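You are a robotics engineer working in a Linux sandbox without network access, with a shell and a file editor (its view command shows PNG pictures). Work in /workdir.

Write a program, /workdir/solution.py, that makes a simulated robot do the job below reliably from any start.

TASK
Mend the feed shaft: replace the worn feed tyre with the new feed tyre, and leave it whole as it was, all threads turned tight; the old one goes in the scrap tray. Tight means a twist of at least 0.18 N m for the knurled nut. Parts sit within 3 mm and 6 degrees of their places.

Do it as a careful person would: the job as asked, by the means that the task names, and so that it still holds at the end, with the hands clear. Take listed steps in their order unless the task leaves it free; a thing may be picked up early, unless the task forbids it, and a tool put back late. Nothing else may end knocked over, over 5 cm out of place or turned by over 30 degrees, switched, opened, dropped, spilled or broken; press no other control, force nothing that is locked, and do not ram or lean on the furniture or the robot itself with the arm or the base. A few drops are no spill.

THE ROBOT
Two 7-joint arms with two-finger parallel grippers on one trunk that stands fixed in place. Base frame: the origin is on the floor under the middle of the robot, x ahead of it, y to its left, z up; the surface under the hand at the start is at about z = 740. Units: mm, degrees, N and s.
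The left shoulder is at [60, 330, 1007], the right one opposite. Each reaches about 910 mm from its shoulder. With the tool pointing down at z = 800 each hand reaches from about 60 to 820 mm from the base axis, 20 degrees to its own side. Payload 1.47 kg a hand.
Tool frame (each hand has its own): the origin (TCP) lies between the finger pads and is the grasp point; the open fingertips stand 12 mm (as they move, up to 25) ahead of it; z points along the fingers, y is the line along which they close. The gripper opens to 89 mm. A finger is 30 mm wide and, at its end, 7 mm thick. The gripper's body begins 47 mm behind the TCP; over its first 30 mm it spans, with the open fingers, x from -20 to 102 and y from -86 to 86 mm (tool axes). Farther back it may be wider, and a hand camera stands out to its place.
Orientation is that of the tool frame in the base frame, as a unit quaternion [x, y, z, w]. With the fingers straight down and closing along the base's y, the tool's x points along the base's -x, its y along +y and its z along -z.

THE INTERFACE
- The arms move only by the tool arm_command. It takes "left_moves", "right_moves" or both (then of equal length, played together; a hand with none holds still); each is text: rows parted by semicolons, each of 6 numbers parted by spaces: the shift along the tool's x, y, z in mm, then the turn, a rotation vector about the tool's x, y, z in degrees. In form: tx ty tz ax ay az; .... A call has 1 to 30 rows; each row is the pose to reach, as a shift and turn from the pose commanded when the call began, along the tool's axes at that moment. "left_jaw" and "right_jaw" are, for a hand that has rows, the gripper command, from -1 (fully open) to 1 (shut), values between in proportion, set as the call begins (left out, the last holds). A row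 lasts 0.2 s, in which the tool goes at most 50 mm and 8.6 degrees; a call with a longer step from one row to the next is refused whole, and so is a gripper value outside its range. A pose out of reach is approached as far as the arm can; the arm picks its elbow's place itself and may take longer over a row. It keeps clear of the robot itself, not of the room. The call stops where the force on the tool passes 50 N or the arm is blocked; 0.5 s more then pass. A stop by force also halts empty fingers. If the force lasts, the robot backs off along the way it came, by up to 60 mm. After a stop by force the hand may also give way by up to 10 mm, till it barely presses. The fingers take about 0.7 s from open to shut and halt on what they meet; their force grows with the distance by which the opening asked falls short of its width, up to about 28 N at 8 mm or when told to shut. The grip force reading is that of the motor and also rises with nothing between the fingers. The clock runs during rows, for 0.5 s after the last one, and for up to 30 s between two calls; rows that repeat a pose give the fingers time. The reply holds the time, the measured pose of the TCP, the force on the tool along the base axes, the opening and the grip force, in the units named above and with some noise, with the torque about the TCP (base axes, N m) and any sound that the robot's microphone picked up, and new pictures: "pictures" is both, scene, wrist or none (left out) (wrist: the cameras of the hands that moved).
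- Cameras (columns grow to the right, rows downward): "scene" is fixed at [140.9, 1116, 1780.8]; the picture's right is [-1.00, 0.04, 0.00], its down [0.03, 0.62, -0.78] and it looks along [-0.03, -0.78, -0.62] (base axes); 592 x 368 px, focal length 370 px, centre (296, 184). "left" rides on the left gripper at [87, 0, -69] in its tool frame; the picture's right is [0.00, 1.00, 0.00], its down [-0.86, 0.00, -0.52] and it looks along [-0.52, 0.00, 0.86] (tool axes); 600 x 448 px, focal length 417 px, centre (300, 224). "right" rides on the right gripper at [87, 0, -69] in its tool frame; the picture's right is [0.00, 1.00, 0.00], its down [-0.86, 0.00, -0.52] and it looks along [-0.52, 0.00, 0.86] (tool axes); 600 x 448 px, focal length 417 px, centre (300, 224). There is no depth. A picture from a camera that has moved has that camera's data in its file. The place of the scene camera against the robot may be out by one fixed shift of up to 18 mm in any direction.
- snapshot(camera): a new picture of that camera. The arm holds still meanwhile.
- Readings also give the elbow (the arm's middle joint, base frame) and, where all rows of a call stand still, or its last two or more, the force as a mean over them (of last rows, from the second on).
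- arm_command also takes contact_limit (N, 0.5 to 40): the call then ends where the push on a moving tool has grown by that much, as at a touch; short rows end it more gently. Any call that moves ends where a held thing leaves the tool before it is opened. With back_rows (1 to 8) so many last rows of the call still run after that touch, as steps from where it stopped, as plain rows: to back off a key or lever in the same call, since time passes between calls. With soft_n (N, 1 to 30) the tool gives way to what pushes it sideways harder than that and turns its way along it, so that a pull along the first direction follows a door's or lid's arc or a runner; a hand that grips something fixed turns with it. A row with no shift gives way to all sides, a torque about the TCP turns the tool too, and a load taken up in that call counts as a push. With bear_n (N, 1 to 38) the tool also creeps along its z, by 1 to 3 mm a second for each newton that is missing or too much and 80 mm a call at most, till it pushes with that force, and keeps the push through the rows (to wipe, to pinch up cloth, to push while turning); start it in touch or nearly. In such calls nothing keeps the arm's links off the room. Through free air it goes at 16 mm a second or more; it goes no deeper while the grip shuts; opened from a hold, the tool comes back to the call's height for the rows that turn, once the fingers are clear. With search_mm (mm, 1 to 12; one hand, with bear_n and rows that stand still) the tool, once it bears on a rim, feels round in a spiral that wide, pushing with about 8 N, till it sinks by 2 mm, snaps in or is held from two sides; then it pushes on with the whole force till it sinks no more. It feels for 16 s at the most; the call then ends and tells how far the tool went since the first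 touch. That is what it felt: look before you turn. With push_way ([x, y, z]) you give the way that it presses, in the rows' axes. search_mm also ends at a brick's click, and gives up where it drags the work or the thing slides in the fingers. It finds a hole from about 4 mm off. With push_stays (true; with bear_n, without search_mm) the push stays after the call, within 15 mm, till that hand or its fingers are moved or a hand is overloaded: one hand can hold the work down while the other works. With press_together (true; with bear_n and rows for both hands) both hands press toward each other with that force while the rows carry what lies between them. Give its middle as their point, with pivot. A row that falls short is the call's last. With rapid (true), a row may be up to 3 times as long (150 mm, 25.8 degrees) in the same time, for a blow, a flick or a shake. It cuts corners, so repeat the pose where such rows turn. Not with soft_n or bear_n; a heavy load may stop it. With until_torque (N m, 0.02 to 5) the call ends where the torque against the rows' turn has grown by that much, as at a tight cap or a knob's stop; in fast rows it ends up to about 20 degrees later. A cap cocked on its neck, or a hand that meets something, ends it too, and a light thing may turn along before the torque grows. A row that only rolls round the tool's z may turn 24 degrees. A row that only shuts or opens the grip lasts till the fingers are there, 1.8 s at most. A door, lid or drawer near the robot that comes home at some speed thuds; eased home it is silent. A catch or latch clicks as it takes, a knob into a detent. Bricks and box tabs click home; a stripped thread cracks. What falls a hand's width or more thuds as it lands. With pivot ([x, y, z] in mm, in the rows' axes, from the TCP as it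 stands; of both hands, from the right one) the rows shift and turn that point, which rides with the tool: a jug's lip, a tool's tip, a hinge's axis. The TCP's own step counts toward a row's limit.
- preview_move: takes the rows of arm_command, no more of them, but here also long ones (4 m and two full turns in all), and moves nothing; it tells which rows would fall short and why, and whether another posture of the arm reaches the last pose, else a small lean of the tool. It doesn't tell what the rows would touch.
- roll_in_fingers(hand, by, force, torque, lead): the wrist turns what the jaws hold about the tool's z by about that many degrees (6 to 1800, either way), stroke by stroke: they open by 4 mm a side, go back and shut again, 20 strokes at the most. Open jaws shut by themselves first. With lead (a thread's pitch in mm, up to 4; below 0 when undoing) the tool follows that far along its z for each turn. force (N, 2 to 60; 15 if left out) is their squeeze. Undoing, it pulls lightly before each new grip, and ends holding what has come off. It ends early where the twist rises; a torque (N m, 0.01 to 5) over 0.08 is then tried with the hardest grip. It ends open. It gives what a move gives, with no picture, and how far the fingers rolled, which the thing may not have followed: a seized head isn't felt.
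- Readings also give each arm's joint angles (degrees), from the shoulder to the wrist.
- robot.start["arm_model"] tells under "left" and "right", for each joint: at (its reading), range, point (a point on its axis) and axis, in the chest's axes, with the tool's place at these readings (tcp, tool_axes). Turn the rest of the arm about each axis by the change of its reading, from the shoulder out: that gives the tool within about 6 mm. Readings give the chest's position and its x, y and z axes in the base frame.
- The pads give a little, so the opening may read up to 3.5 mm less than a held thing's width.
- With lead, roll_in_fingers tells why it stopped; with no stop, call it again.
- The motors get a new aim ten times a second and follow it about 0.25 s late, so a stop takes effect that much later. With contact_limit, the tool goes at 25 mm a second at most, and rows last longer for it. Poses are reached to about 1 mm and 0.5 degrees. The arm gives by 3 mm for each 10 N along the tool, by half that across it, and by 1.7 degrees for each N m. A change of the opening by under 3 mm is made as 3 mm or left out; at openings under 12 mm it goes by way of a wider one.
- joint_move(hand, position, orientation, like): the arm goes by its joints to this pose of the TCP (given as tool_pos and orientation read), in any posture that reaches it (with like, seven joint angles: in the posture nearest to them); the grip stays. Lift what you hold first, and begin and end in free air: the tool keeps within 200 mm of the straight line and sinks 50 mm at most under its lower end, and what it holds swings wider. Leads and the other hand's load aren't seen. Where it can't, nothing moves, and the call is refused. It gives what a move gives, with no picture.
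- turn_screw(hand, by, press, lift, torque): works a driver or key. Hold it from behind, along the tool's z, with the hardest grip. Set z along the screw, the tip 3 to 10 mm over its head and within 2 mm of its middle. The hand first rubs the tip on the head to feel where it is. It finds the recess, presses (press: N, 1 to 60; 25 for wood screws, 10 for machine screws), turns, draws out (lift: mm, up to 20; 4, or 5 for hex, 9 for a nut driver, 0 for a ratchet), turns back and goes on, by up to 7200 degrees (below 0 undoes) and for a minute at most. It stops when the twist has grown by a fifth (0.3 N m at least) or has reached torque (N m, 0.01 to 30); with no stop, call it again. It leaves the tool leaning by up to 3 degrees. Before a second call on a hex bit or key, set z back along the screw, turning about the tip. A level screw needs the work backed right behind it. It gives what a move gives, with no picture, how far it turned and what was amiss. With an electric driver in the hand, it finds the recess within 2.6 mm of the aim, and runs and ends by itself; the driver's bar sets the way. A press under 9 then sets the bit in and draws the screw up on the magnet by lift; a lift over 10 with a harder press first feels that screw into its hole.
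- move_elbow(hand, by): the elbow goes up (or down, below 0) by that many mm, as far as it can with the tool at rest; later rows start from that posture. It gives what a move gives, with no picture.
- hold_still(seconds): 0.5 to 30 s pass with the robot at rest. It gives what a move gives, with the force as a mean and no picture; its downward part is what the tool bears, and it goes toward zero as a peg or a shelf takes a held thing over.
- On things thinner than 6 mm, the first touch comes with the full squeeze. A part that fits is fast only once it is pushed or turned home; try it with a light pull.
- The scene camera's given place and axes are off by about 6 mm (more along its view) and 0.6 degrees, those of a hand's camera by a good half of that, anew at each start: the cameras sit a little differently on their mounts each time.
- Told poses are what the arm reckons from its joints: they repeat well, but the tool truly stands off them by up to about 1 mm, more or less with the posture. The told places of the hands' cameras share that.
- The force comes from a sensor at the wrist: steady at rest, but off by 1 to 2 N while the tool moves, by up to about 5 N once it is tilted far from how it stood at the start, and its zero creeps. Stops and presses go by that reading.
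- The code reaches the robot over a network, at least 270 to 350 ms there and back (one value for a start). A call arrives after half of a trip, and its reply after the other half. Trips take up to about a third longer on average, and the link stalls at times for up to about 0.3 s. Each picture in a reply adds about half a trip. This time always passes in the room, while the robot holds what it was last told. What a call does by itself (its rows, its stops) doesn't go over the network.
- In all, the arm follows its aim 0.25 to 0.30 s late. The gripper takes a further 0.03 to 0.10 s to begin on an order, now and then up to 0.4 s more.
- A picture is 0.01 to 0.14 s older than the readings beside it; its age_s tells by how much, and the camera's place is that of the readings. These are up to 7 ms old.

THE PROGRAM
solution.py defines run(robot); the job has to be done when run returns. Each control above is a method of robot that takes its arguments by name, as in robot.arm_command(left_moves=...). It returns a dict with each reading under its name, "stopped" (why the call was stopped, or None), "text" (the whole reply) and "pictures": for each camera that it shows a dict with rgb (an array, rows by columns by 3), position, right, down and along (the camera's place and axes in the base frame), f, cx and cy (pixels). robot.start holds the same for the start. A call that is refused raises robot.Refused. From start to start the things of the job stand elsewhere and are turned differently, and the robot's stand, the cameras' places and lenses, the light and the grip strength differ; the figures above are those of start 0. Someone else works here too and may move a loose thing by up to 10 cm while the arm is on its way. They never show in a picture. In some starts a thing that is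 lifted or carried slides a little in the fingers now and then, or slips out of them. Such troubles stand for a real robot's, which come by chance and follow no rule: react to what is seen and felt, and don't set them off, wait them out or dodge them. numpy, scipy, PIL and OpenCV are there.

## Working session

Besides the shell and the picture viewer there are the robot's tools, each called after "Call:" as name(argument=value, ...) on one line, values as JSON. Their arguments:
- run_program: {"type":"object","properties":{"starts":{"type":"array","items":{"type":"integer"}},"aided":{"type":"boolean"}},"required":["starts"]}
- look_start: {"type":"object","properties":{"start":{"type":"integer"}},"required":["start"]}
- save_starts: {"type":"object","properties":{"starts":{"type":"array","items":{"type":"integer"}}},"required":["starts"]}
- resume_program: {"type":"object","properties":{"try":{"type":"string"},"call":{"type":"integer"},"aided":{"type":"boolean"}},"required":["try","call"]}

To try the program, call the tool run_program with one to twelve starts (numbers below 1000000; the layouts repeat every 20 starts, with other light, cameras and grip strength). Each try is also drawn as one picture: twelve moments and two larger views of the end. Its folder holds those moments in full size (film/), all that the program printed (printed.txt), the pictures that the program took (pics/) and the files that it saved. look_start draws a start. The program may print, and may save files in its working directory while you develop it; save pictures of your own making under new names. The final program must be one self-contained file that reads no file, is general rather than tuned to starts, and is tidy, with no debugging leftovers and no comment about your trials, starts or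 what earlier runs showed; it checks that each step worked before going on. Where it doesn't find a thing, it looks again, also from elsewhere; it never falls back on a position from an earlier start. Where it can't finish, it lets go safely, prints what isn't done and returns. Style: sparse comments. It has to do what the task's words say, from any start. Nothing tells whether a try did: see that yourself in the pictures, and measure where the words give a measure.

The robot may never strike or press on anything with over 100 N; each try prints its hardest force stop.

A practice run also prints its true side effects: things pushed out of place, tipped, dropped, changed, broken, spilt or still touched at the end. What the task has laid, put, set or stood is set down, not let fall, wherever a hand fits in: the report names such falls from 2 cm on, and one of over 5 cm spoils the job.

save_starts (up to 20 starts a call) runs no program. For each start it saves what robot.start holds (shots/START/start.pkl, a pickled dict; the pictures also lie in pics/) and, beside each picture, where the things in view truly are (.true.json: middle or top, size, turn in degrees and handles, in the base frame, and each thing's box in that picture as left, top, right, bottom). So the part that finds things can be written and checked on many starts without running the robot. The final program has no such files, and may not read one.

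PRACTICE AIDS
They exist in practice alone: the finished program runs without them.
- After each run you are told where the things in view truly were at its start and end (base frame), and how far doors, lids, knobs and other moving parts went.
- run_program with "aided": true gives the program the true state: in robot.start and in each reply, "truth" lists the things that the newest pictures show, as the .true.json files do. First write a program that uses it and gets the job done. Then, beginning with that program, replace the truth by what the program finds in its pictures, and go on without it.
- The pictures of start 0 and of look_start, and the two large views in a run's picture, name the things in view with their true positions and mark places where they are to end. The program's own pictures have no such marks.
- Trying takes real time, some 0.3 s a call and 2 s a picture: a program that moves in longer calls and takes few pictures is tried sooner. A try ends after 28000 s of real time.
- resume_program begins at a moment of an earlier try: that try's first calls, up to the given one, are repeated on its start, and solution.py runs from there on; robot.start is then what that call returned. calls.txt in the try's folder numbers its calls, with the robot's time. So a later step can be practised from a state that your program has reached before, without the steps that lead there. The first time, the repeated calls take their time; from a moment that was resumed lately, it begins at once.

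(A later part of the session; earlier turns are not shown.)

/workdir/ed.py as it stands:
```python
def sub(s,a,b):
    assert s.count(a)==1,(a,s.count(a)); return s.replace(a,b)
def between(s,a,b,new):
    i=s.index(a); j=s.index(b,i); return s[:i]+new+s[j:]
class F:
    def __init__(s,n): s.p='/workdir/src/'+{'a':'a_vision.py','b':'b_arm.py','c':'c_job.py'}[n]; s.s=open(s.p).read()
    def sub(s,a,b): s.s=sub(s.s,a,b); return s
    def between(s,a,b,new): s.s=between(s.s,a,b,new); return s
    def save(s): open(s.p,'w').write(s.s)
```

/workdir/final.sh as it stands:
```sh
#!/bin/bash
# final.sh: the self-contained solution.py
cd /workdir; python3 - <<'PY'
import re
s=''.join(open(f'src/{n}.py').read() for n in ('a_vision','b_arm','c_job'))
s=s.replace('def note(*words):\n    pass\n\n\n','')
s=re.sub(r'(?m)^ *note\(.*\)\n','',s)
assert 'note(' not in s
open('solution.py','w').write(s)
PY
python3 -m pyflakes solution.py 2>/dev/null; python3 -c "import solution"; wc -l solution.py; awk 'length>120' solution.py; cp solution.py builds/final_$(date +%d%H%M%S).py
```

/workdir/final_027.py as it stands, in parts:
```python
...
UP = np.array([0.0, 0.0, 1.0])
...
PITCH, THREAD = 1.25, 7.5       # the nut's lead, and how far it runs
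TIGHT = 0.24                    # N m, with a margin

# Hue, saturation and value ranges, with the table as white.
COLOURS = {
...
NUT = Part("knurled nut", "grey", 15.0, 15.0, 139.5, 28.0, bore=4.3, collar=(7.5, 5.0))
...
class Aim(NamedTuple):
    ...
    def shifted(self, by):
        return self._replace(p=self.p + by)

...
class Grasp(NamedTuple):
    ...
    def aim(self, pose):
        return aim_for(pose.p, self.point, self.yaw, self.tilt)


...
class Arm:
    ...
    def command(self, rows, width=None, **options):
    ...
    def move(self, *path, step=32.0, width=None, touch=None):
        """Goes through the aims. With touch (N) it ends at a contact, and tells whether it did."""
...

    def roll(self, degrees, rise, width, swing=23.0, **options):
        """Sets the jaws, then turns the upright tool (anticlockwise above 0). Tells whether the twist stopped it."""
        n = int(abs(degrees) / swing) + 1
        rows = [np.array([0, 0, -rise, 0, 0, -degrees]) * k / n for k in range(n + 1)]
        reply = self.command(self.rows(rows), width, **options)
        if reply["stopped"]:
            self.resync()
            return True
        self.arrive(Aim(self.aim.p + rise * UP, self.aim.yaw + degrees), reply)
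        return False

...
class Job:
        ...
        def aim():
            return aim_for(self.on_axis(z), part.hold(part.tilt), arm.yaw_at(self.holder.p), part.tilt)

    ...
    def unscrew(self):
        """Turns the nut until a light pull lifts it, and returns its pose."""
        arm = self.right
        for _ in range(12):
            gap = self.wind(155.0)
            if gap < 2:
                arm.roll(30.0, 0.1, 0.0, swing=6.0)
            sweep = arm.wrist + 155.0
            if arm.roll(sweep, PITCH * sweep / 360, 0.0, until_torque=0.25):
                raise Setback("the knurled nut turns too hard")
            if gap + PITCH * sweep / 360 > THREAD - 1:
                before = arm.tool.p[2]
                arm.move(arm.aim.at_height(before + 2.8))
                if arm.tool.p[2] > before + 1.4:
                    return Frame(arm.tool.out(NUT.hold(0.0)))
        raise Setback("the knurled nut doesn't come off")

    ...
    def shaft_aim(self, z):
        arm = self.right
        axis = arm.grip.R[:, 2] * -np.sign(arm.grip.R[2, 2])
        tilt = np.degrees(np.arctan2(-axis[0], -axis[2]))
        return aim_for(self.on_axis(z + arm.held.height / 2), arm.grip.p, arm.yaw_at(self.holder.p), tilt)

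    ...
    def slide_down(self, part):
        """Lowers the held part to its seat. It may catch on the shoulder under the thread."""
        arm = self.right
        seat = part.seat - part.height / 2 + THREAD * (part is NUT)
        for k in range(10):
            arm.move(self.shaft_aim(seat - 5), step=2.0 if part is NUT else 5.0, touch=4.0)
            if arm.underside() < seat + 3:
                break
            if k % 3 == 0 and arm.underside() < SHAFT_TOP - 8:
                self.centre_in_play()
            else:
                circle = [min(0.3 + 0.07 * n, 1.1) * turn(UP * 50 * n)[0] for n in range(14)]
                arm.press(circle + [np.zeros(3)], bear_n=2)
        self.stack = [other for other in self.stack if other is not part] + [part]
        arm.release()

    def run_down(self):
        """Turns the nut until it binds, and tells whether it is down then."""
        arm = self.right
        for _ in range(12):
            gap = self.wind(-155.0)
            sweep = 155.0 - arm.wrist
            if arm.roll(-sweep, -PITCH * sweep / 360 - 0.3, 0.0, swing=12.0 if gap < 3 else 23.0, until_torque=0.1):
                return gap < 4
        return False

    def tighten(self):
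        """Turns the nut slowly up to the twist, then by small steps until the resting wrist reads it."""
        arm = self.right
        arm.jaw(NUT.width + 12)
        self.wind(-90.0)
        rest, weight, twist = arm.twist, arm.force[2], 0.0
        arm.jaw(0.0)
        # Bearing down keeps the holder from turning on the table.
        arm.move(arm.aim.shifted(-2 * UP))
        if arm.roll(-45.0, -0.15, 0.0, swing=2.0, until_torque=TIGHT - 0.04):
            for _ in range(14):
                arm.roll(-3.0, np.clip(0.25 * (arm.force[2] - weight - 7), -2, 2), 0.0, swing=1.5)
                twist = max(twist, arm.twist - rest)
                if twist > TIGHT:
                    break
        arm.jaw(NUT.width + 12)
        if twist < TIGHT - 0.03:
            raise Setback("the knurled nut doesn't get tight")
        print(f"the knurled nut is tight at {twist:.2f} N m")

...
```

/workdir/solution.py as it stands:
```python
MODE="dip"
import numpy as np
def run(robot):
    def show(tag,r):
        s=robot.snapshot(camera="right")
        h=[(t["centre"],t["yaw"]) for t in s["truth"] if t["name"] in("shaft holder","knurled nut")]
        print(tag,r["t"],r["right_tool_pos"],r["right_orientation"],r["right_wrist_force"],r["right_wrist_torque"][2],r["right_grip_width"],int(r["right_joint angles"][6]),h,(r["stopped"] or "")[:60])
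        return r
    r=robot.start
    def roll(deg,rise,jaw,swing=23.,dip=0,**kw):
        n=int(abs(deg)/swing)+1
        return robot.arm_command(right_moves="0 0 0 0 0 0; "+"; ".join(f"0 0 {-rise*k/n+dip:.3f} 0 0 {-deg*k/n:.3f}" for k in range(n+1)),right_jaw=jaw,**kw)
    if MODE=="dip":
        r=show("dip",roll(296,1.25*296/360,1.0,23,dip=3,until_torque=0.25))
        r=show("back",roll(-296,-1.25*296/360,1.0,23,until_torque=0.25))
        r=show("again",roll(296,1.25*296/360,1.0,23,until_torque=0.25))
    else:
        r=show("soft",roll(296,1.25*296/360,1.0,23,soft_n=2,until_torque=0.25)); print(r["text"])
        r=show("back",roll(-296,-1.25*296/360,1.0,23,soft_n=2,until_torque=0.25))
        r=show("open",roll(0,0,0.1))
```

```bash
cd /workdir && cp -r src src_v7 && python3 - <<'E'
from ed import *
F('a').sub('''TIGHT = 0.24                    # N m, with a margin
''','''TIGHT = 0.24                    # N m, with a margin
DIP = 3.0                       # bearing down on the nut by this much keeps the holder from sliding
''').save()
F('b').sub('''def roll(self, degrees, rise, width, swing=23.0, **options):''','''def roll(self, degrees, rise, width, swing=23.0, dip=0.0, **options):''').sub('''for k in range(n + 1)]
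        reply = self.command(self.rows(rows), width, **options)''','''for k in range(n + 1)]
        if dip:
            rows = rows[:1] + [row + [0, 0, dip, 0, 0, 0] for row in rows] + rows[-1:]
        reply = self.command(self.rows(rows), width, **options)''').save()
F('c').sub('arm.roll(30.0, 0.1, 0.0, swing=6.0)','arm.roll(30.0, 0.1, 0.0, swing=6.0, dip=DIP)').sub('arm.roll(sweep, PITCH * sweep / 360, 0.0, until_torque=0.25)','arm.roll(sweep, PITCH * sweep / 360, 0.0, dip=DIP, until_torque=0.25)').sub('''            sweep = 155.0 - arm.wrist
            if arm.roll(-sweep, -PITCH * sweep / 360 - 0.3, 0.0, swing=12.0 if gap < 3 else 23.0, until_torque=0.1):
''','''            sweep, swing = 155.0 - arm.wrist, 13.0 if gap < 3 else 23.0
            if arm.roll(-sweep, -PITCH * sweep / 360 - 0.3, 0.0, swing=swing, dip=DIP, until_torque=0.1):
''').sub('arm.move(self.shaft_aim(seat - 5), step=2.0 if part is NUT else 5.0, touch=4.0)','arm.move(self.shaft_aim(seat - 5), step=2.0, touch=4.0)').sub('''        # Bearing down keeps the holder from turning on the table.
        arm.move(arm.aim.shifted(-2 * UP))''','''        # Bearing down also keeps the holder from turning.
        arm.move(arm.aim.shifted(-2 * UP))''').save()
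E
./final.sh; diff final_027.py solution.py
```

```text
1505 solution.py
22a23
> DIP = 3.0                       # bearing down on the nut by this much keeps the holder from sliding
756c757
<     def roll(self, degrees, rise, width, swing=23.0, **options):
---
>     def roll(self, degrees, rise, width, swing=23.0, dip=0.0, **options):
759a761,762
>         if dip:
>             rows = rows[:1] + [row + [0, 0, dip, 0, 0, 0] for row in rows] + rows[-1:]
1293c1296
<                 arm.roll(30.0, 0.1, 0.0, swing=6.0)
---
>                 arm.roll(30.0, 0.1, 0.0, swing=6.0, dip=DIP)
1295c1298
<             if arm.roll(sweep, PITCH * sweep / 360, 0.0, until_torque=0.25):
---
>             if arm.roll(sweep, PITCH * sweep / 360, 0.0, dip=DIP, until_torque=0.25):
1355c1358
<             arm.move(self.shaft_aim(seat - 5), step=2.0 if part is NUT else 5.0, touch=4.0)
---
>             arm.move(self.shaft_aim(seat - 5), step=2.0, touch=4.0)
1371,1372c1374,1375
<             sweep = 155.0 - arm.wrist
<             if arm.roll(-sweep, -PITCH * sweep / 360 - 0.3, 0.0, swing=12.0 if gap < 3 else 23.0, until_torque=0.1):
---
>             sweep, swing = 155.0 - arm.wrist, 13.0 if gap < 3 else 23.0
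>             if arm.roll(-sweep, -PITCH * sweep / 360 - 0.3, 0.0, swing=swing, dip=DIP, until_torque=0.1):
1383c1386
<         # Bearing down keeps the holder from turning on the table.
---
>         # Bearing down also keeps the holder from turning.
```

Call:
run_program(starts=[500,501,502,503,504,505,506,507,508,510])

```text
start 500: the program ran to its end; ended at 625 s after 332 calls; force stops 0; side effects: none; picture: runs/036_start500/film.png
truly, at the start (base frame, mm): drive gear middle [605.0, 40.0, 774.0], turned -90.0 degrees; new feed tyre middle [567.0, 367.0, 752.0], turned 36.0 degrees; long spacer middle [605.0, 40.0, 831.0], turned -90.0 degrees; guide disc middle [605.0, 40.0, 850.0], turned -90.0 degrees; brass bush middle [605.0, 40.0, 864.0], turned -90.0 degrees; knurled nut middle [605.0, 40.0, 879.0], turned -90.0 degrees; worn feed tyre middle [605.0, 40.0, 806.0], turned -90.0 degrees; scrap tray inside top [677.0, -124.0, 743.0], turned -96.0 degrees; shaft holder middle [605.0, 40.0, 813.0], turned -90.0 degrees
truly, at the end (base frame, mm): drive gear middle [604.0, 40.0, 774.0], turned -90.0 degrees; new feed tyre middle [605.0, 40.0, 806.0], turned 0.0 degrees; guide disc middle [605.0, 40.0, 850.0], turned -90.0 degrees; knurled nut middle [605.0, 40.0, 879.0], turned 111.0 degrees; worn feed tyre middle [684.0, -121.0, 756.0], turned -105.0 degrees
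the knurled nut is tight at 0.25 N m
the feed shaft is mended

start 501: the program ran to its end; ended at 603 s after 325 calls; force stops 0; side effects: none; picture: runs/036_start501/film.png
truly, at the start (base frame, mm): drive gear middle [505.0, -110.0, 774.0], turned -90.0 degrees; new feed tyre middle [525.0, 117.0, 752.0], turned 108.0 degrees; long spacer middle [505.0, -110.0, 831.0], turned -90.0 degrees; guide disc middle [505.0, -110.0, 850.0], turned -90.0 degrees; brass bush middle [505.0, -110.0, 864.0], turned -90.0 degrees; knurled nut middle [505.0, -110.0, 879.0], turned -90.0 degrees; worn feed tyre middle [505.0, -110.0, 806.0], turned -90.0 degrees; scrap tray inside top [594.0, -265.0, 743.0], turned -95.0 degrees; shaft holder middle [505.0, -110.0, 813.0], turned -90.0 degrees; scrap tray middle [594.0, -265.0, 754.0], turned -95.0 degrees
truly, at the end (base frame, mm): drive gear middle [505.0, -110.0, 774.0], turned -90.0 degrees; new feed tyre middle [505.0, -110.0, 806.0], turned 91.0 degrees; long spacer middle [505.0, -110.0, 831.0], turned -90.0 degrees; guide disc middle [506.0, -110.0, 850.0], turned -88.0 degrees; brass bush middle [505.0, -110.0, 864.0], turned -89.0 degrees; knurled nut middle [505.0, -110.0, 879.0], turned -26.0 degrees; worn feed tyre middle [595.0, -265.0, 756.0], turned -109.0 degrees; scrap tray inside top [594.0, -265.0, 743.0], turned -95.0 degrees
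the knurled nut is tight at 0.29 N m
the feed shaft is mended

start 502: the program ran to its end; ended at 559 s after 302 calls; force stops 0; side effects: none; picture: runs/036_start502/film.png
truly, at the start (base frame, mm): drive gear middle [605.0, -10.0, 774.0], turned -90.0 degrees; new feed tyre middle [609.0, 192.0, 752.0], turned 118.0 degrees; long spacer middle [605.0, -10.0, 831.0], turned -90.0 degrees; guide disc middle [605.0, -10.0, 850.0], turned -90.0 degrees; brass bush middle [605.0, -10.0, 864.0], turned -90.0 degrees; knurled nut middle [605.0, -10.0, 879.0], turned -90.0 degrees; worn feed tyre middle [605.0, -10.0, 806.0], turned -90.0 degrees; scrap tray inside top [684.0, -182.0, 743.0], turned -88.0 degrees; scrap tray middle [684.0, -182.0, 754.0], turned -88.0 degrees; shaft holder middle [605.0, -10.0, 813.0], turned -90.0 degrees
truly, at the end (base frame, mm): drive gear middle [605.0, -10.0, 774.0], turned -90.0 degrees; new feed tyre middle [605.0, -10.0, 806.0], turned 104.0 degrees; long spacer middle [605.0, -11.0, 831.0], turned -81.0 degrees; guide disc middle [605.0, -10.0, 850.0], turned -85.0 degrees; knurled nut middle [605.0, -10.0, 879.0], turned 51.0 degrees; worn feed tyre middle [680.0, -178.0, 756.0], turned -106.0 degrees; scrap tray inside top [684.0, -182.0, 743.0], turned -88.0 degrees
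the knurled nut is tight at 0.28 N m
the feed shaft is mended

start 503: the program ran to its end; ended at 579 s after 315 calls; force stops 0; side effects: none; picture: runs/036_start503/film.png
truly, at the start (base frame, mm): drive gear middle [555.0, -10.0, 774.0], turned -90.0 degrees; new feed tyre middle [544.0, 209.0, 752.0], turned -38.0 degrees; long spacer middle [555.0, -10.0, 831.0], turned -90.0 degrees; guide disc middle [555.0, -10.0, 850.0], turned -90.0 degrees; brass bush middle [555.0, -10.0, 864.0], turned -90.0 degrees; knurled nut middle [555.0, -10.0, 879.0], turned -90.0 degrees; worn feed tyre middle [555.0, -10.0, 806.0], turned -90.0 degrees; scrap tray inside top [655.0, -193.0, 743.0], turned -92.0 degrees; shaft holder middle [555.0, -10.0, 813.0], turned -90.0 degrees
truly, at the end (base frame, mm): drive gear middle [555.0, -10.0, 774.0], turned -90.0 degrees; new feed tyre middle [555.0, -10.0, 806.0], turned -54.0 degrees; long spacer middle [555.0, -10.0, 831.0], turned -90.0 degrees; guide disc middle [556.0, -10.0, 850.0], turned -90.0 degrees; brass bush middle [555.0, -10.0, 864.0], turned -46.0 degrees; knurled nut middle [555.0, -10.0, 879.0], turned 57.0 degrees; worn feed tyre middle [649.0, -196.0, 756.0], turned -105.0 degrees; scrap tray inside top [655.0, -193.0, 743.0], turned -92.0 degrees
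setback: the brass bush slipped out of the fingers
the knurled nut is tight at 0.25 N m
the feed shaft is mended

start 504: the program ran to its end; ended at 563 s after 301 calls; force stops 0; side effects: none; picture: runs/036_start504/film.png
truly, at the start (base frame, mm): drive gear middle [555.0, -60.0, 774.0], turned -90.0 degrees; new feed tyre middle [537.0, 145.0, 752.0], turned 96.0 degrees; long spacer middle [555.0, -60.0, 831.0], turned -90.0 degrees; guide disc middle [555.0, -60.0, 850.0], turned -90.0 degrees; brass bush middle [555.0, -60.0, 864.0], turned -90.0 degrees; knurled nut middle [555.0, -60.0, 879.0], turned -90.0 degrees; worn feed tyre middle [555.0, -60.0, 806.0], turned -90.0 degrees; scrap tray inside top [670.0, -212.0, 743.0], turned -89.0 degrees; shaft holder middle [555.0, -60.0, 813.0], turned -90.0 degrees; scrap tray middle [670.0, -212.0, 754.0], turned -89.0 degrees
truly, at the end (base frame, mm): drive gear middle [555.0, -60.0, 774.0], turned -90.0 degrees; new feed tyre middle [555.0, -60.0, 806.0], turned 78.0 degrees; long spacer middle [556.0, -60.0, 831.0], turned -104.0 degrees; guide disc middle [555.0, -61.0, 850.0], turned -89.0 degrees; brass bush middle [555.0, -60.0, 864.0], turned -88.0 degrees; knurled nut middle [555.0, -60.0, 879.0], turned 98.0 degrees; worn feed tyre middle [670.0, -215.0, 756.0], turned -93.0 degrees; scrap tray inside top [670.0, -212.0, 743.0], turned -89.0 degrees
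the knurled nut is tight at 0.29 N m
the feed shaft is mended

start 505: the program ran to its end; ended at 610 s after 328 calls; force stops 0; side effects: none; picture: runs/036_start505/film.png
truly, at the start (base frame, mm): drive gear middle [605.0, -160.0, 774.0], turned -90.0 degrees; short spacer middle [605.0, -160.0, 787.0], turned -90.0 degrees; new feed tyre middle [591.0, -26.0, 752.0], turned 38.0 degrees; long spacer middle [605.0, -160.0, 831.0], turned -90.0 degrees; guide disc middle [605.0, -160.0, 850.0], turned -90.0 degrees; brass bush middle [605.0, -160.0, 864.0], turned -90.0 degrees; knurled nut middle [605.0, -160.0, 879.0], turned -90.0 degrees; worn feed tyre middle [605.0, -160.0, 806.0], turned -90.0 degrees; scrap tray inside top [677.0, -333.0, 743.0], turned -82.0 degrees; shaft holder middle [605.0, -160.0, 813.0], turned -90.0 degrees; scrap tray middle [677.0, -333.0, 754.0], turned -82.0 degrees
truly, at the end (base frame, mm): drive gear middle [605.0, -160.0, 774.0], turned -90.0 degrees; short spacer middle [605.0, -160.0, 787.0], turned -90.0 degrees; new feed tyre middle [605.0, -160.0, 806.0], turned 24.0 degrees; long spacer middle [605.0, -160.0, 831.0], turned -91.0 degrees; guide disc middle [604.0, -161.0, 850.0], turned -92.0 degrees; brass bush middle [605.0, -160.0, 864.0], turned -92.0 degrees; knurled nut middle [605.0, -160.0, 879.0], turned 74.0 degrees; worn feed tyre middle [675.0, -327.0, 756.0], turned -92.0 degrees; scrap tray inside top [677.0, -333.0, 743.0], turned -82.0 degrees
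the knurled nut is tight at 0.24 N m
the feed shaft is mended

start 506: the program ran to its end; ended at 598 s after 307 calls; force stops 0; side effects: none; picture: runs/036_start506/film.png
truly, at the start (base frame, mm): drive gear middle [605.0, -110.0, 774.0], turned -90.0 degrees; new feed tyre middle [635.0, -3.0, 752.0], turned 136.0 degrees; long spacer middle [605.0, -110.0, 831.0], turned -90.0 degrees; guide disc middle [605.0, -110.0, 850.0], turned -90.0 degrees; brass bush middle [605.0, -110.0, 864.0], turned -90.0 degrees; knurled nut middle [605.0, -110.0, 879.0], turned -90.0 degrees; worn feed tyre middle [605.0, -110.0, 806.0], turned -90.0 degrees; scrap tray inside top [687.0, -278.0, 743.0], turned -112.0 degrees; shaft holder middle [605.0, -110.0, 813.0], turned -90.0 degrees; scrap tray middle [687.0, -278.0, 754.0], turned -112.0 degrees
truly, at the end (base frame, mm): drive gear middle [605.0, -110.0, 774.0], turned -90.0 degrees; new feed tyre middle [606.0, -110.0, 806.0], turned 128.0 degrees; long spacer middle [605.0, -110.0, 831.0], turned -90.0 degrees; guide disc middle [606.0, -111.0, 850.0], turned -90.0 degrees; brass bush middle [605.0, -111.0, 864.0], turned -90.0 degrees; knurled nut middle [605.0, -110.0, 879.0], turned 114.0 degrees; worn feed tyre middle [687.0, -282.0, 756.0], turned -93.0 degrees; scrap tray inside top [687.0, -278.0, 743.0], turned -112.0 degrees
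truly, parts that move: brown carton back bottom flap turns from 90 (shut) to 0 (open) degrees: 0 at the start, 0 to 0 on the way, 0 at the end
the knurled nut is tight at 0.25 N m
the feed shaft is mended

start 507: the program ran to its end; ended at 596 s after 317 calls; force stops 0; side effects: none; picture: runs/036_start507/film.png
truly, at the start (base frame, mm): drive gear middle [505.0, -110.0, 774.0], turned -90.0 degrees; new feed tyre middle [512.0, 81.0, 752.0], turned 107.0 degrees; long spacer middle [505.0, -110.0, 831.0], turned -90.0 degrees; guide disc middle [505.0, -110.0, 850.0], turned -90.0 degrees; brass bush middle [505.0, -110.0, 864.0], turned -90.0 degrees; knurled nut middle [505.0, -110.0, 879.0], turned -90.0 degrees; worn feed tyre middle [505.0, -110.0, 806.0], turned -90.0 degrees; scrap tray inside top [596.0, -283.0, 743.0], turned -93.0 degrees; shaft holder middle [505.0, -110.0, 813.0], turned -90.0 degrees; scrap tray middle [596.0, -283.0, 754.0], turned -93.0 degrees
truly, at the end (base frame, mm): drive gear middle [505.0, -110.0, 774.0], turned -90.0 degrees; new feed tyre middle [505.0, -110.0, 806.0], turned 101.0 degrees; long spacer middle [505.0, -110.0, 831.0], turned -89.0 degrees; guide disc middle [505.0, -110.0, 850.0], turned -89.0 degrees; brass bush middle [505.0, -110.0, 864.0], turned -90.0 degrees; knurled nut middle [505.0, -110.0, 879.0], turned -43.0 degrees; worn feed tyre middle [602.0, -282.0, 756.0], turned -96.0 degrees; scrap tray inside top [596.0, -283.0, 743.0], turned -93.0 degrees
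setback: the new feed tyre is no longer where it was
the knurled nut is tight at 0.24 N m
the feed shaft is mended

start 508: the program ran to its end; ended at 607 s after 316 calls; force stops 0; side effects: none; picture: runs/036_start508/film.png
truly, at the start (base frame, mm): drive gear middle [605.0, -10.0, 774.0], turned -90.0 degrees; new feed tyre middle [635.0, 157.0, 752.0], turned -97.0 degrees; long spacer middle [605.0, -10.0, 831.0], turned -90.0 degrees; guide disc middle [605.0, -10.0, 850.0], turned -90.0 degrees; brass bush middle [605.0, -10.0, 864.0], turned -90.0 degrees; knurled nut middle [605.0, -10.0, 879.0], turned -90.0 degrees; worn feed tyre middle [605.0, -10.0, 806.0], turned -90.0 degrees; scrap tray inside top [697.0, -170.0, 743.0], turned -85.0 degrees; shaft holder middle [605.0, -10.0, 813.0], turned -90.0 degrees; scrap tray middle [697.0, -170.0, 754.0], turned -85.0 degrees
truly, at the end (base frame, mm): drive gear middle [605.0, -10.0, 774.0], turned -90.0 degrees; new feed tyre middle [605.0, -10.0, 806.0], turned -109.0 degrees; long spacer middle [605.0, -10.0, 831.0], turned -89.0 degrees; guide disc middle [605.0, -9.0, 850.0], turned -72.0 degrees; brass bush middle [605.0, -10.0, 864.0], turned -89.0 degrees; knurled nut middle [605.0, -10.0, 879.0], turned 147.0 degrees; worn feed tyre middle [695.0, -167.0, 756.0], turned -91.0 degrees; scrap tray inside top [698.0, -170.0, 743.0], turned -85.0 degrees
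setback: the guide disc is no longer where it was
the knurled nut is tight at 0.27 N m
the feed shaft is mended

start 510: the program ran to its end; ended at 664 s after 353 calls; force stops 0; side effects: none; picture: runs/036_start510/film.png
truly, at the start (base frame, mm): drive gear middle [605.0, -110.0, 774.0], turned -90.0 degrees; new feed tyre middle [651.0, 135.0, 752.0], turned 159.0 degrees; long spacer middle [605.0, -110.0, 831.0], turned -90.0 degrees; guide disc middle [605.0, -110.0, 850.0], turned -90.0 degrees; brass bush middle [605.0, -110.0, 864.0], turned -90.0 degrees; knurled nut middle [605.0, -110.0, 879.0], turned -90.0 degrees; worn feed tyre middle [605.0, -110.0, 806.0], turned -90.0 degrees; scrap tray inside top [730.0, -289.0, 743.0], turned -83.0 degrees; shaft holder middle [605.0, -110.0, 813.0], turned -90.0 degrees
truly, at the end (base frame, mm): drive gear middle [605.0, -110.0, 774.0], turned -90.0 degrees; new feed tyre middle [605.0, -110.0, 806.0], turned 146.0 degrees; guide disc middle [604.0, -110.0, 850.0], turned -91.0 degrees; knurled nut middle [605.0, -110.0, 879.0], turned 132.0 degrees; worn feed tyre middle [730.0, -288.0, 756.0], turned -111.0 degrees; scrap tray inside top [730.0, -289.0, 743.0], turned -83.0 degrees
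truly, parts that move: brown carton back bottom flap turns from 90 (shut) to 0 (open) degrees: 0 at the start, 0 to 0 on the way, 0 at the end
setback: the long spacer slipped out of the fingers
the knurled nut is tight at 0.29 N m
the feed shaft is mended
```

```bash
cd /workdir && cmp solution.py runs/036_start500/solution.py && echo same && cat > endsheet.py <<'E'
import glob,sys,cv2,numpy as np
tiles=[]
for d in sorted(glob.glob(f'runs/{sys.argv[1]}_start*')):
    p=sorted(glob.glob(d+'/pics/*_right.png'))
    a=cv2.imread(p[-2])[0:400,170:430]; b=cv2.resize(cv2.imread(p[-1]),(260,194))
    t=np.vstack([a,b]); cv2.putText(t,d.split('start')[1],(5,22),0,0.8,(0,255,255),2); tiles.append(t)
while len(tiles)%5: tiles.append(np.zeros_like(tiles[0]))
cv2.imwrite(f'v/end_{sys.argv[1]}.png',np.vstack([np.hstack(tiles[i:i+5]) for i in range(0,len(tiles),5)]))
E
python3 endsheet.py 036
```

```text
same
```

View /workdir/v/end_036.png

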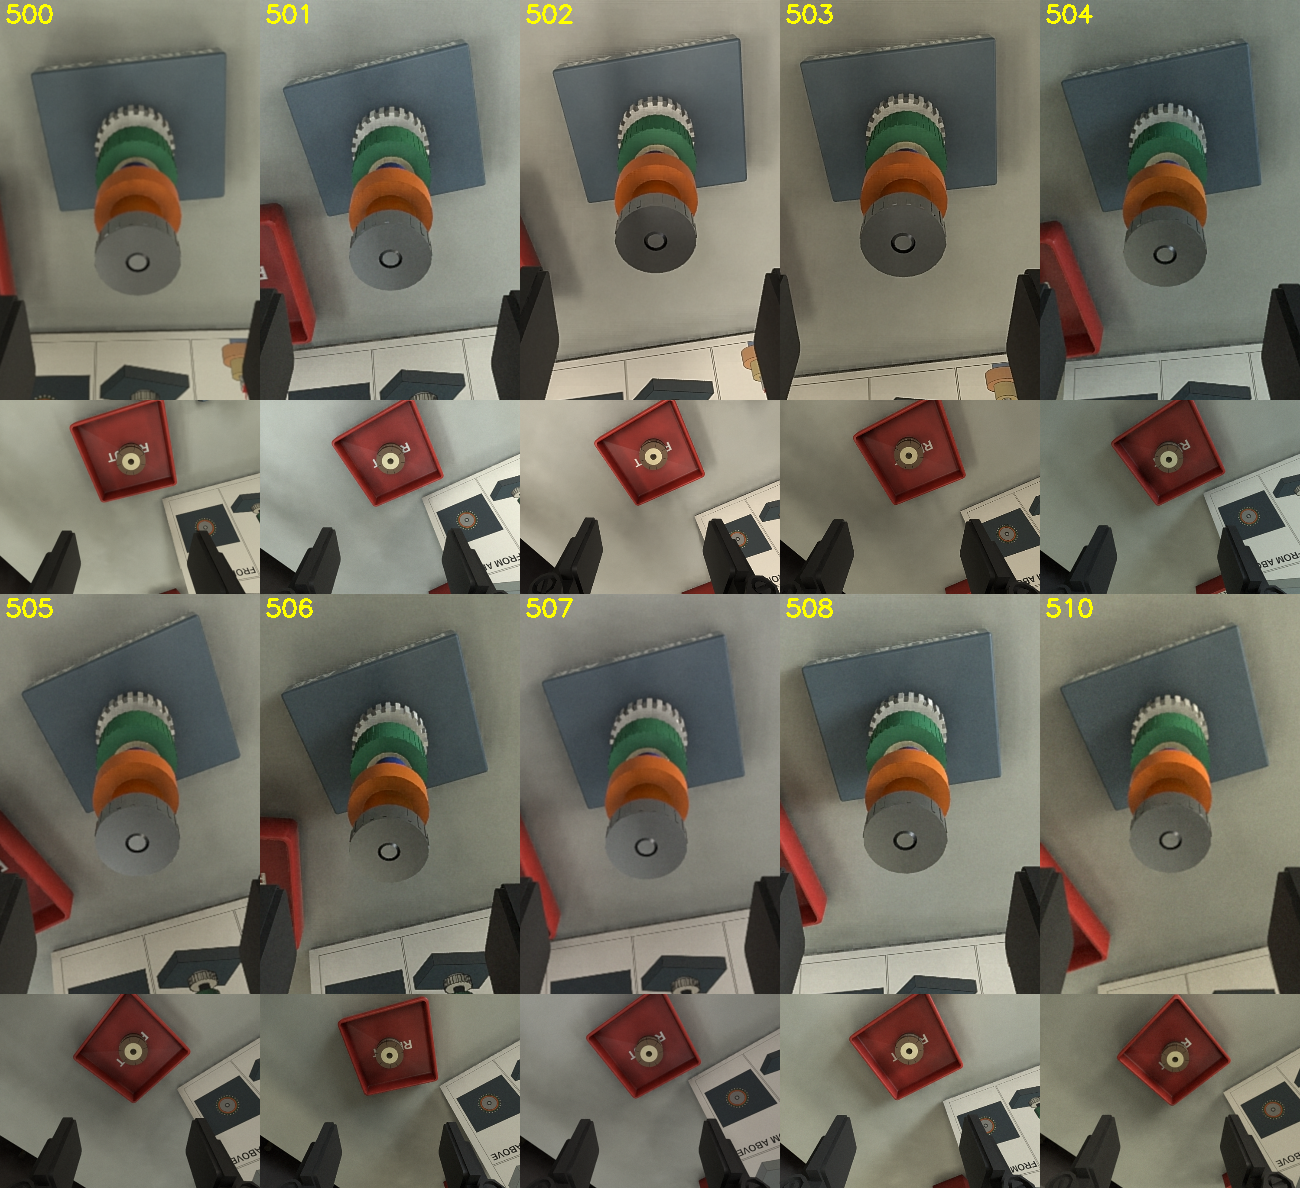

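```bash
cd /workdir && cat > bushsheet.py <<'E'
# the hand's views round the end of the nut's run-down and just before the nut goes on
import glob,sys,cv2,numpy as np
rows=[]
for d in sys.argv[2:]:
    p=sorted(glob.glob(f'runs/{sys.argv[1]}_start{d}/pics/*_right.png'))
    t=np.hstack([cv2.resize(cv2.imread(q)[20:420,170:430],(195,300)) for q in p[-17:-9]])
    cv2.putText(t,d,(5,22),0,0.8,(0,255,255),2); rows.append(t)
cv2.imwrite(f'v/bush_{sys.argv[1]}.png',np.vstack(rows))
E
python3 bushsheet.py 036 500 502 510
```

```text
(no output)
```

View /workdir/v/bush_036.png

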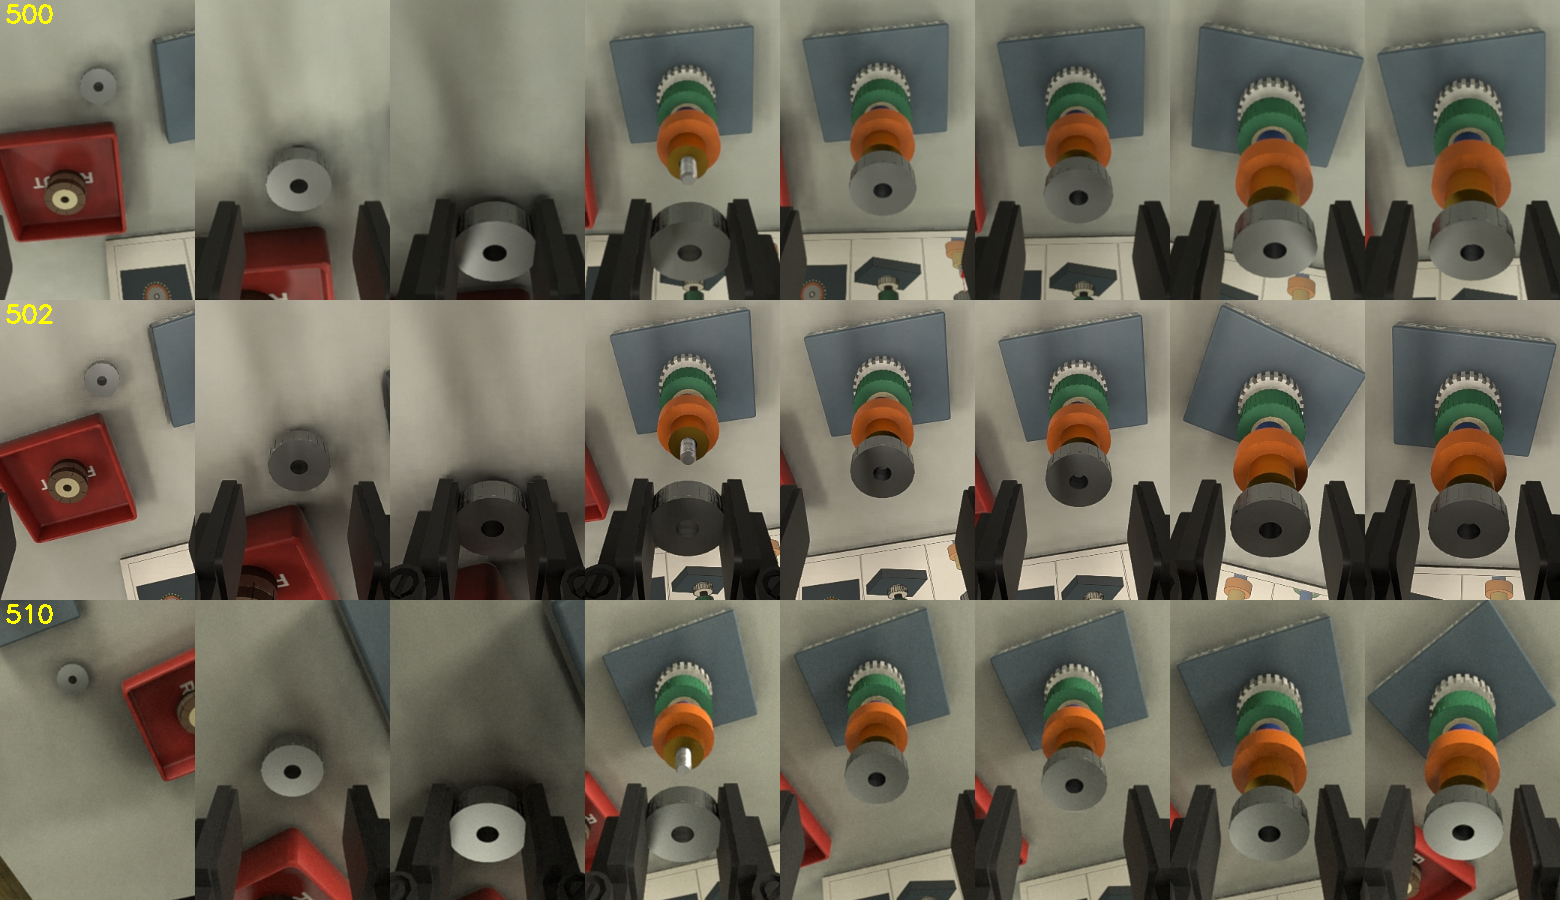

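Call:
run_program(starts=[509,511,512,513,514,515,516,517,518,519])

```text
start 509: the program ran to its end; ended at 547 s after 290 calls; force stops 0; side effects: none; picture: runs/037_start509/film.png
truly, at the start (base frame, mm): drive gear middle [505.0, -10.0, 774.0], turned -90.0 degrees; new feed tyre middle [543.0, 238.0, 752.0], turned -158.0 degrees; long spacer middle [505.0, -10.0, 831.0], turned -90.0 degrees; guide disc middle [505.0, -10.0, 850.0], turned -90.0 degrees; brass bush middle [505.0, -10.0, 864.0], turned -90.0 degrees; knurled nut middle [505.0, -10.0, 879.0], turned -90.0 degrees; worn feed tyre middle [505.0, -10.0, 806.0], turned -90.0 degrees; scrap tray inside top [584.0, -168.0, 743.0], turned -102.0 degrees; shaft holder middle [505.0, -10.0, 813.0], turned -90.0 degrees; scrap tray middle [584.0, -168.0, 754.0], turned -102.0 degrees; leaflet middle [784.0, 44.0, 873.0], turned -88.0 degrees; folder parts board middle [601.0, 415.0, 744.0], turned -92.0 degrees
truly, at the end (base frame, mm): drive gear middle [505.0, -10.0, 774.0], turned -90.0 degrees; new feed tyre middle [505.0, -10.0, 806.0], turned -172.0 degrees; long spacer middle [505.0, -10.0, 831.0], turned -89.0 degrees; guide disc middle [505.0, -10.0, 850.0], turned -77.0 degrees; brass bush middle [505.0, -10.0, 864.0], turned -85.0 degrees; knurled nut middle [505.0, -10.0, 879.0], turned 60.0 degrees; worn feed tyre middle [583.0, -174.0, 756.0], turned -109.0 degrees; scrap tray inside top [584.0, -168.0, 743.0], turned -102.0 degrees
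truly, parts that move: brown carton back bottom flap turns from 90 (shut) to 0 (open) degrees: 0 at the start, 0 to 0 on the way, 0 at the end
the knurled nut is tight at 0.25 N m
the feed shaft is mended

start 511: the program ran to its end; ended at 600 s after 317 calls; force stops 0; side effects: none; picture: runs/037_start511/film.png
truly, at the start (base frame, mm): drive gear middle [505.0, -160.0, 774.0], turned -90.0 degrees; new feed tyre middle [514.0, 26.0, 752.0], turned 157.0 degrees; long spacer middle [505.0, -160.0, 831.0], turned -90.0 degrees; guide disc middle [505.0, -160.0, 850.0], turned -90.0 degrees; brass bush middle [505.0, -160.0, 864.0], turned -90.0 degrees; knurled nut middle [505.0, -160.0, 879.0], turned -90.0 degrees; worn feed tyre middle [505.0, -160.0, 806.0], turned -90.0 degrees; scrap tray inside top [603.0, -322.0, 743.0], turned -98.0 degrees; shaft holder middle [505.0, -160.0, 813.0], turned -90.0 degrees; leaflet middle [805.0, -102.0, 873.0], turned -88.0 degrees; folder parts board middle [624.0, 280.0, 744.0], turned -68.0 degrees
truly, at the end (base frame, mm): drive gear middle [505.0, -160.0, 774.0], turned -90.0 degrees; new feed tyre middle [505.0, -160.0, 806.0], turned 140.0 degrees; long spacer middle [505.0, -160.0, 831.0], turned -96.0 degrees; guide disc middle [505.0, -159.0, 850.0], turned -91.0 degrees; brass bush middle [505.0, -160.0, 864.0], turned -91.0 degrees; knurled nut middle [505.0, -160.0, 879.0], turned -41.0 degrees; worn feed tyre middle [604.0, -319.0, 756.0], turned 170.0 degrees
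setback: the long spacer is no longer where it was
the knurled nut is tight at 0.24 N m
the feed shaft is mended

start 512: the program ran to its end; ended at 655 s after 344 calls; force stops 0; side effects: none; picture: runs/037_start512/film.png
truly, at the start (base frame, mm): drive gear middle [455.0, -10.0, 774.0], turned -90.0 degrees; new feed tyre middle [443.0, 133.0, 752.0], turned -4.0 degrees; long spacer middle [455.0, -10.0, 831.0], turned -90.0 degrees; guide disc middle [455.0, -10.0, 850.0], turned -90.0 degrees; brass bush middle [455.0, -10.0, 864.0], turned -90.0 degrees; knurled nut middle [455.0, -10.0, 879.0], turned -90.0 degrees; worn feed tyre middle [455.0, -10.0, 806.0], turned -90.0 degrees; scrap tray inside top [546.0, -168.0, 743.0], turned -102.0 degrees; scrap tray middle [546.0, -168.0, 754.0], turned -102.0 degrees; shaft holder middle [455.0, -10.0, 813.0], turned -90.0 degrees
truly, at the end (base frame, mm): drive gear middle [455.0, -11.0, 774.0], turned -90.0 degrees; new feed tyre middle [454.0, -10.0, 806.0], turned -16.0 degrees; long spacer middle [454.0, -10.0, 831.0], turned -90.0 degrees; guide disc middle [454.0, -10.0, 850.0], turned -90.0 degrees; brass bush middle [454.0, -10.0, 864.0], turned -90.0 degrees; knurled nut middle [455.0, -10.0, 879.0], turned -14.0 degrees; worn feed tyre middle [541.0, -165.0, 756.0], turned -110.0 degrees; scrap tray inside top [546.0, -168.0, 743.0], turned -102.0 degrees
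the knurled nut is tight at 0.27 N m
the feed shaft is mended

start 513: the program ran to its end; ended at 562 s after 301 calls; force stops 0; side effects: none; picture: runs/037_start513/film.png
truly, at the start (base frame, mm): drive gear middle [505.0, -60.0, 774.0], turned -90.0 degrees; new feed tyre middle [493.0, 73.0, 752.0], turned -173.0 degrees; long spacer middle [505.0, -60.0, 831.0], turned -90.0 degrees; guide disc middle [505.0, -60.0, 850.0], turned -90.0 degrees; brass bush middle [505.0, -60.0, 864.0], turned -90.0 degrees; knurled nut middle [505.0, -60.0, 879.0], turned -90.0 degrees; worn feed tyre middle [505.0, -60.0, 806.0], turned -90.0 degrees; scrap tray inside top [580.0, -240.0, 743.0], turned -97.0 degrees; shaft holder middle [505.0, -60.0, 813.0], turned -90.0 degrees; scrap tray middle [580.0, -240.0, 754.0], turned -97.0 degrees
truly, at the end (base frame, mm): drive gear middle [505.0, -60.0, 774.0], turned -90.0 degrees; new feed tyre middle [505.0, -60.0, 806.0], turned 175.0 degrees; long spacer middle [505.0, -61.0, 831.0], turned -90.0 degrees; guide disc middle [505.0, -60.0, 850.0], turned -90.0 degrees; brass bush middle [505.0, -60.0, 864.0], turned -89.0 degrees; knurled nut middle [505.0, -60.0, 879.0], turned -21.0 degrees; worn feed tyre middle [580.0, -243.0, 756.0], turned -111.0 degrees; scrap tray inside top [580.0, -240.0, 743.0], turned -97.0 degrees
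the knurled nut is tight at 0.35 N m
the feed shaft is mended

start 514: the program ran to its end; ended at 593 s after 318 calls; force stops 0; side effects: none; picture: runs/037_start514/film.png
truly, at the start (base frame, mm): drive gear middle [555.0, -10.0, 774.0], turned -90.0 degrees; new feed tyre middle [515.0, 149.0, 752.0], turned 160.0 degrees; long spacer middle [555.0, -10.0, 831.0], turned -90.0 degrees; guide disc middle [555.0, -10.0, 850.0], turned -90.0 degrees; brass bush middle [555.0, -10.0, 864.0], turned -90.0 degrees; knurled nut middle [555.0, -10.0, 879.0], turned -90.0 degrees; worn feed tyre middle [555.0, -10.0, 806.0], turned -90.0 degrees; scrap tray inside top [630.0, -163.0, 743.0], turned -89.0 degrees; scrap tray middle [630.0, -163.0, 754.0], turned -89.0 degrees; shaft holder middle [555.0, -10.0, 813.0], turned -90.0 degrees
truly, at the end (base frame, mm): drive gear middle [555.0, -10.0, 774.0], turned -90.0 degrees; new feed tyre middle [555.0, -9.0, 806.0], turned 146.0 degrees; long spacer middle [555.0, -9.0, 831.0], turned -89.0 degrees; guide disc middle [555.0, -10.0, 850.0], turned -90.0 degrees; brass bush middle [555.0, -10.0, 864.0], turned -89.0 degrees; knurled nut middle [555.0, -10.0, 879.0], turned 51.0 degrees; worn feed tyre middle [629.0, -166.0, 756.0], turned -106.0 degrees
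the knurled nut is tight at 0.35 N m
the feed shaft is mended

start 515: the program ran to its end; ended at 595 s after 319 calls; force stops 0; side effects: none; picture: runs/037_start515/film.png
truly, at the start (base frame, mm): drive gear middle [605.0, -160.0, 774.0], turned -90.0 degrees; short spacer middle [605.0, -160.0, 787.0], turned -90.0 degrees; new feed tyre middle [606.0, -42.0, 752.0], turned 171.0 degrees; long spacer middle [605.0, -160.0, 831.0], turned -90.0 degrees; guide disc middle [605.0, -160.0, 850.0], turned -90.0 degrees; brass bush middle [605.0, -160.0, 864.0], turned -90.0 degrees; knurled nut middle [605.0, -160.0, 879.0], turned -90.0 degrees; worn feed tyre middle [605.0, -160.0, 806.0], turned -90.0 degrees; scrap tray inside top [695.0, -344.0, 743.0], turned -87.0 degrees
truly, at the end (base frame, mm): drive gear middle [605.0, -160.0, 774.0], turned -90.0 degrees; short spacer middle [604.0, -160.0, 787.0], turned -90.0 degrees; new feed tyre middle [605.0, -160.0, 806.0], turned -124.0 degrees; long spacer middle [605.0, -160.0, 831.0], turned -93.0 degrees; guide disc middle [605.0, -160.0, 850.0], turned -92.0 degrees; brass bush middle [605.0, -159.0, 864.0], turned -93.0 degrees; knurled nut middle [605.0, -160.0, 879.0], turned 29.0 degrees; worn feed tyre middle [694.0, -342.0, 756.0], turned -93.0 degrees
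truly, parts that move: brown carton back bottom flap turns from 90 (shut) to 0 (open) degrees: 0 at the start, 0 to 0 on the way, 0 at the end
setback: the new feed tyre slipped out of the fingers
the knurled nut is tight at 0.28 N m
the feed shaft is mended

start 516: the program ran to its end; ended at 562 s after 293 calls; force stops 0; side effects: none; picture: runs/037_start516/film.png
truly, at the start (base frame, mm): drive gear middle [605.0, -10.0, 774.0], turned -90.0 degrees; new feed tyre middle [640.0, 96.0, 752.0], turned 40.0 degrees; long spacer middle [605.0, -10.0, 831.0], turned -90.0 degrees; guide disc middle [605.0, -10.0, 850.0], turned -90.0 degrees; brass bush middle [605.0, -10.0, 864.0], turned -90.0 degrees; knurled nut middle [605.0, -10.0, 879.0], turned -90.0 degrees; worn feed tyre middle [605.0, -10.0, 806.0], turned -90.0 degrees; scrap tray inside top [702.0, -180.0, 743.0], turned -111.0 degrees; shaft holder middle [605.0, -10.0, 813.0], turned -90.0 degrees; scrap tray middle [702.0, -180.0, 754.0], turned -111.0 degrees
truly, at the end (base frame, mm): drive gear middle [605.0, -10.0, 774.0], turned -90.0 degrees; new feed tyre middle [605.0, -10.0, 806.0], turned 34.0 degrees; long spacer middle [606.0, -10.0, 831.0], turned -86.0 degrees; guide disc middle [605.0, -9.0, 850.0], turned -89.0 degrees; brass bush middle [605.0, -10.0, 864.0], turned -88.0 degrees; knurled nut middle [605.0, -10.0, 879.0], turned 148.0 degrees; worn feed tyre middle [701.0, -179.0, 756.0], turned -92.0 degrees; scrap tray inside top [702.0, -180.0, 743.0], turned -111.0 degrees
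the knurled nut is tight at 0.27 N m
the feed shaft is mended

start 517: the program ran to its end; ended at 573 s after 302 calls; force stops 0; side effects: none; picture: runs/037_start517/film.png
truly, at the start (base frame, mm): drive gear middle [555.0, -110.0, 774.0], turned -90.0 degrees; new feed tyre middle [578.0, 116.0, 752.0], turned -148.0 degrees; long spacer middle [555.0, -110.0, 831.0], turned -90.0 degrees; guide disc middle [555.0, -110.0, 850.0], turned -90.0 degrees; brass bush middle [555.0, -110.0, 864.0], turned -90.0 degrees; knurled nut middle [555.0, -110.0, 879.0], turned -90.0 degrees; worn feed tyre middle [555.0, -110.0, 806.0], turned -90.0 degrees; scrap tray inside top [640.0, -264.0, 743.0], turned -94.0 degrees; shaft holder middle [555.0, -110.0, 813.0], turned -90.0 degrees; scrap tray middle [640.0, -264.0, 754.0], turned -94.0 degrees
truly, at the end (base frame, mm): drive gear middle [555.0, -111.0, 774.0], turned -90.0 degrees; new feed tyre middle [555.0, -110.0, 806.0], turned -164.0 degrees; long spacer middle [555.0, -110.0, 831.0], turned -91.0 degrees; guide disc middle [555.0, -111.0, 850.0], turned -90.0 degrees; brass bush middle [555.0, -111.0, 864.0], turned -89.0 degrees; knurled nut middle [555.0, -110.0, 879.0], turned 97.0 degrees; worn feed tyre middle [637.0, -267.0, 756.0], turned -94.0 degrees; scrap tray inside top [640.0, -264.0, 743.0], turned -94.0 degrees
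truly, parts that move: brown carton back bottom flap turns from 90 (shut) to 0 (open) degrees: 0 at the start, 0 to 0 on the way, 0 at the end
the knurled nut is tight at 0.27 N m
the feed shaft is mended

start 518: the program ran to its end; ended at 598 s after 302 calls; force stops 0; side effects: none; picture: runs/037_start518/film.png
truly, at the start (base frame, mm): drive gear middle [555.0, -110.0, 774.0], turned -90.0 degrees; new feed tyre middle [566.0, 139.0, 752.0], turned -150.0 degrees; long spacer middle [555.0, -110.0, 831.0], turned -90.0 degrees; guide disc middle [555.0, -110.0, 850.0], turned -90.0 degrees; brass bush middle [555.0, -110.0, 864.0], turned -90.0 degrees; knurled nut middle [555.0, -110.0, 879.0], turned -90.0 degrees; worn feed tyre middle [555.0, -110.0, 806.0], turned -90.0 degrees; scrap tray inside top [648.0, -282.0, 743.0], turned -73.0 degrees; shaft holder middle [555.0, -110.0, 813.0], turned -90.0 degrees; scrap tray middle [648.0, -282.0, 754.0], turned -73.0 degrees
truly, at the end (base frame, mm): drive gear middle [555.0, -109.0, 774.0], turned -90.0 degrees; new feed tyre middle [555.0, -110.0, 806.0], turned -169.0 degrees; long spacer middle [555.0, -110.0, 831.0], turned -89.0 degrees; guide disc middle [555.0, -110.0, 850.0], turned -89.0 degrees; brass bush middle [555.0, -110.0, 864.0], turned -90.0 degrees; knurled nut middle [555.0, -110.0, 879.0], turned 68.0 degrees; worn feed tyre middle [649.0, -277.0, 756.0], turned -94.0 degrees; scrap tray inside top [648.0, -282.0, 743.0], turned -73.0 degrees
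truly, parts that move: brown carton back bottom flap turns from 90 (shut) to 0 (open) degrees: 0 at the start, 0 to 0 on the way, 0 at the end
the knurled nut is tight at 0.24 N m
the feed shaft is mended

start 519: the program ran to its end; ended at 653 s after 376 calls; force stops 0; side effects: none; picture: runs/037_start519/film.png
truly, at the start (base frame, mm): drive gear middle [555.0, -160.0, 774.0], turned -90.0 degrees; new feed tyre middle [603.0, 145.0, 757.0], turned -163.0 degrees; long spacer middle [555.0, -160.0, 831.0], turned -90.0 degrees; guide disc middle [555.0, -160.0, 850.0], turned -90.0 degrees; brass bush middle [555.0, -160.0, 864.0], turned -90.0 degrees; knurled nut middle [555.0, -160.0, 879.0], turned -90.0 degrees; worn feed tyre middle [555.0, -160.0, 806.0], turned -90.0 degrees; scrap tray inside top [638.0, -337.0, 743.0], turned -109.0 degrees; shaft holder middle [555.0, -160.0, 813.0], turned -90.0 degrees
truly, at the end (base frame, mm): drive gear middle [555.0, -160.0, 774.0], turned -90.0 degrees; new feed tyre middle [555.0, -160.0, 806.0], turned -97.0 degrees; long spacer middle [554.0, -160.0, 831.0], turned -91.0 degrees; guide disc middle [555.0, -160.0, 850.0], turned -94.0 degrees; brass bush middle [555.0, -160.0, 864.0], turned -91.0 degrees; knurled nut middle [555.0, -160.0, 879.0], turned 65.0 degrees; worn feed tyre middle [636.0, -339.0, 756.0], turned -95.0 degrees; scrap tray inside top [638.0, -337.0, 743.0], turned -109.0 degrees
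truly, parts that move: brown carton back bottom flap turns from 90 (shut) to 0 (open) degrees: 0 at the start, 0 to 0 on the way, 0 at the end; brown carton back wall turns from 90 (shut) to 0 (open) degrees: 178 at the start, 178 to 178 on the way, 178 at the end
setback: the fingers missed the guide disc
the knurled nut is tight at 0.25 N m
the feed shaft is mended
```

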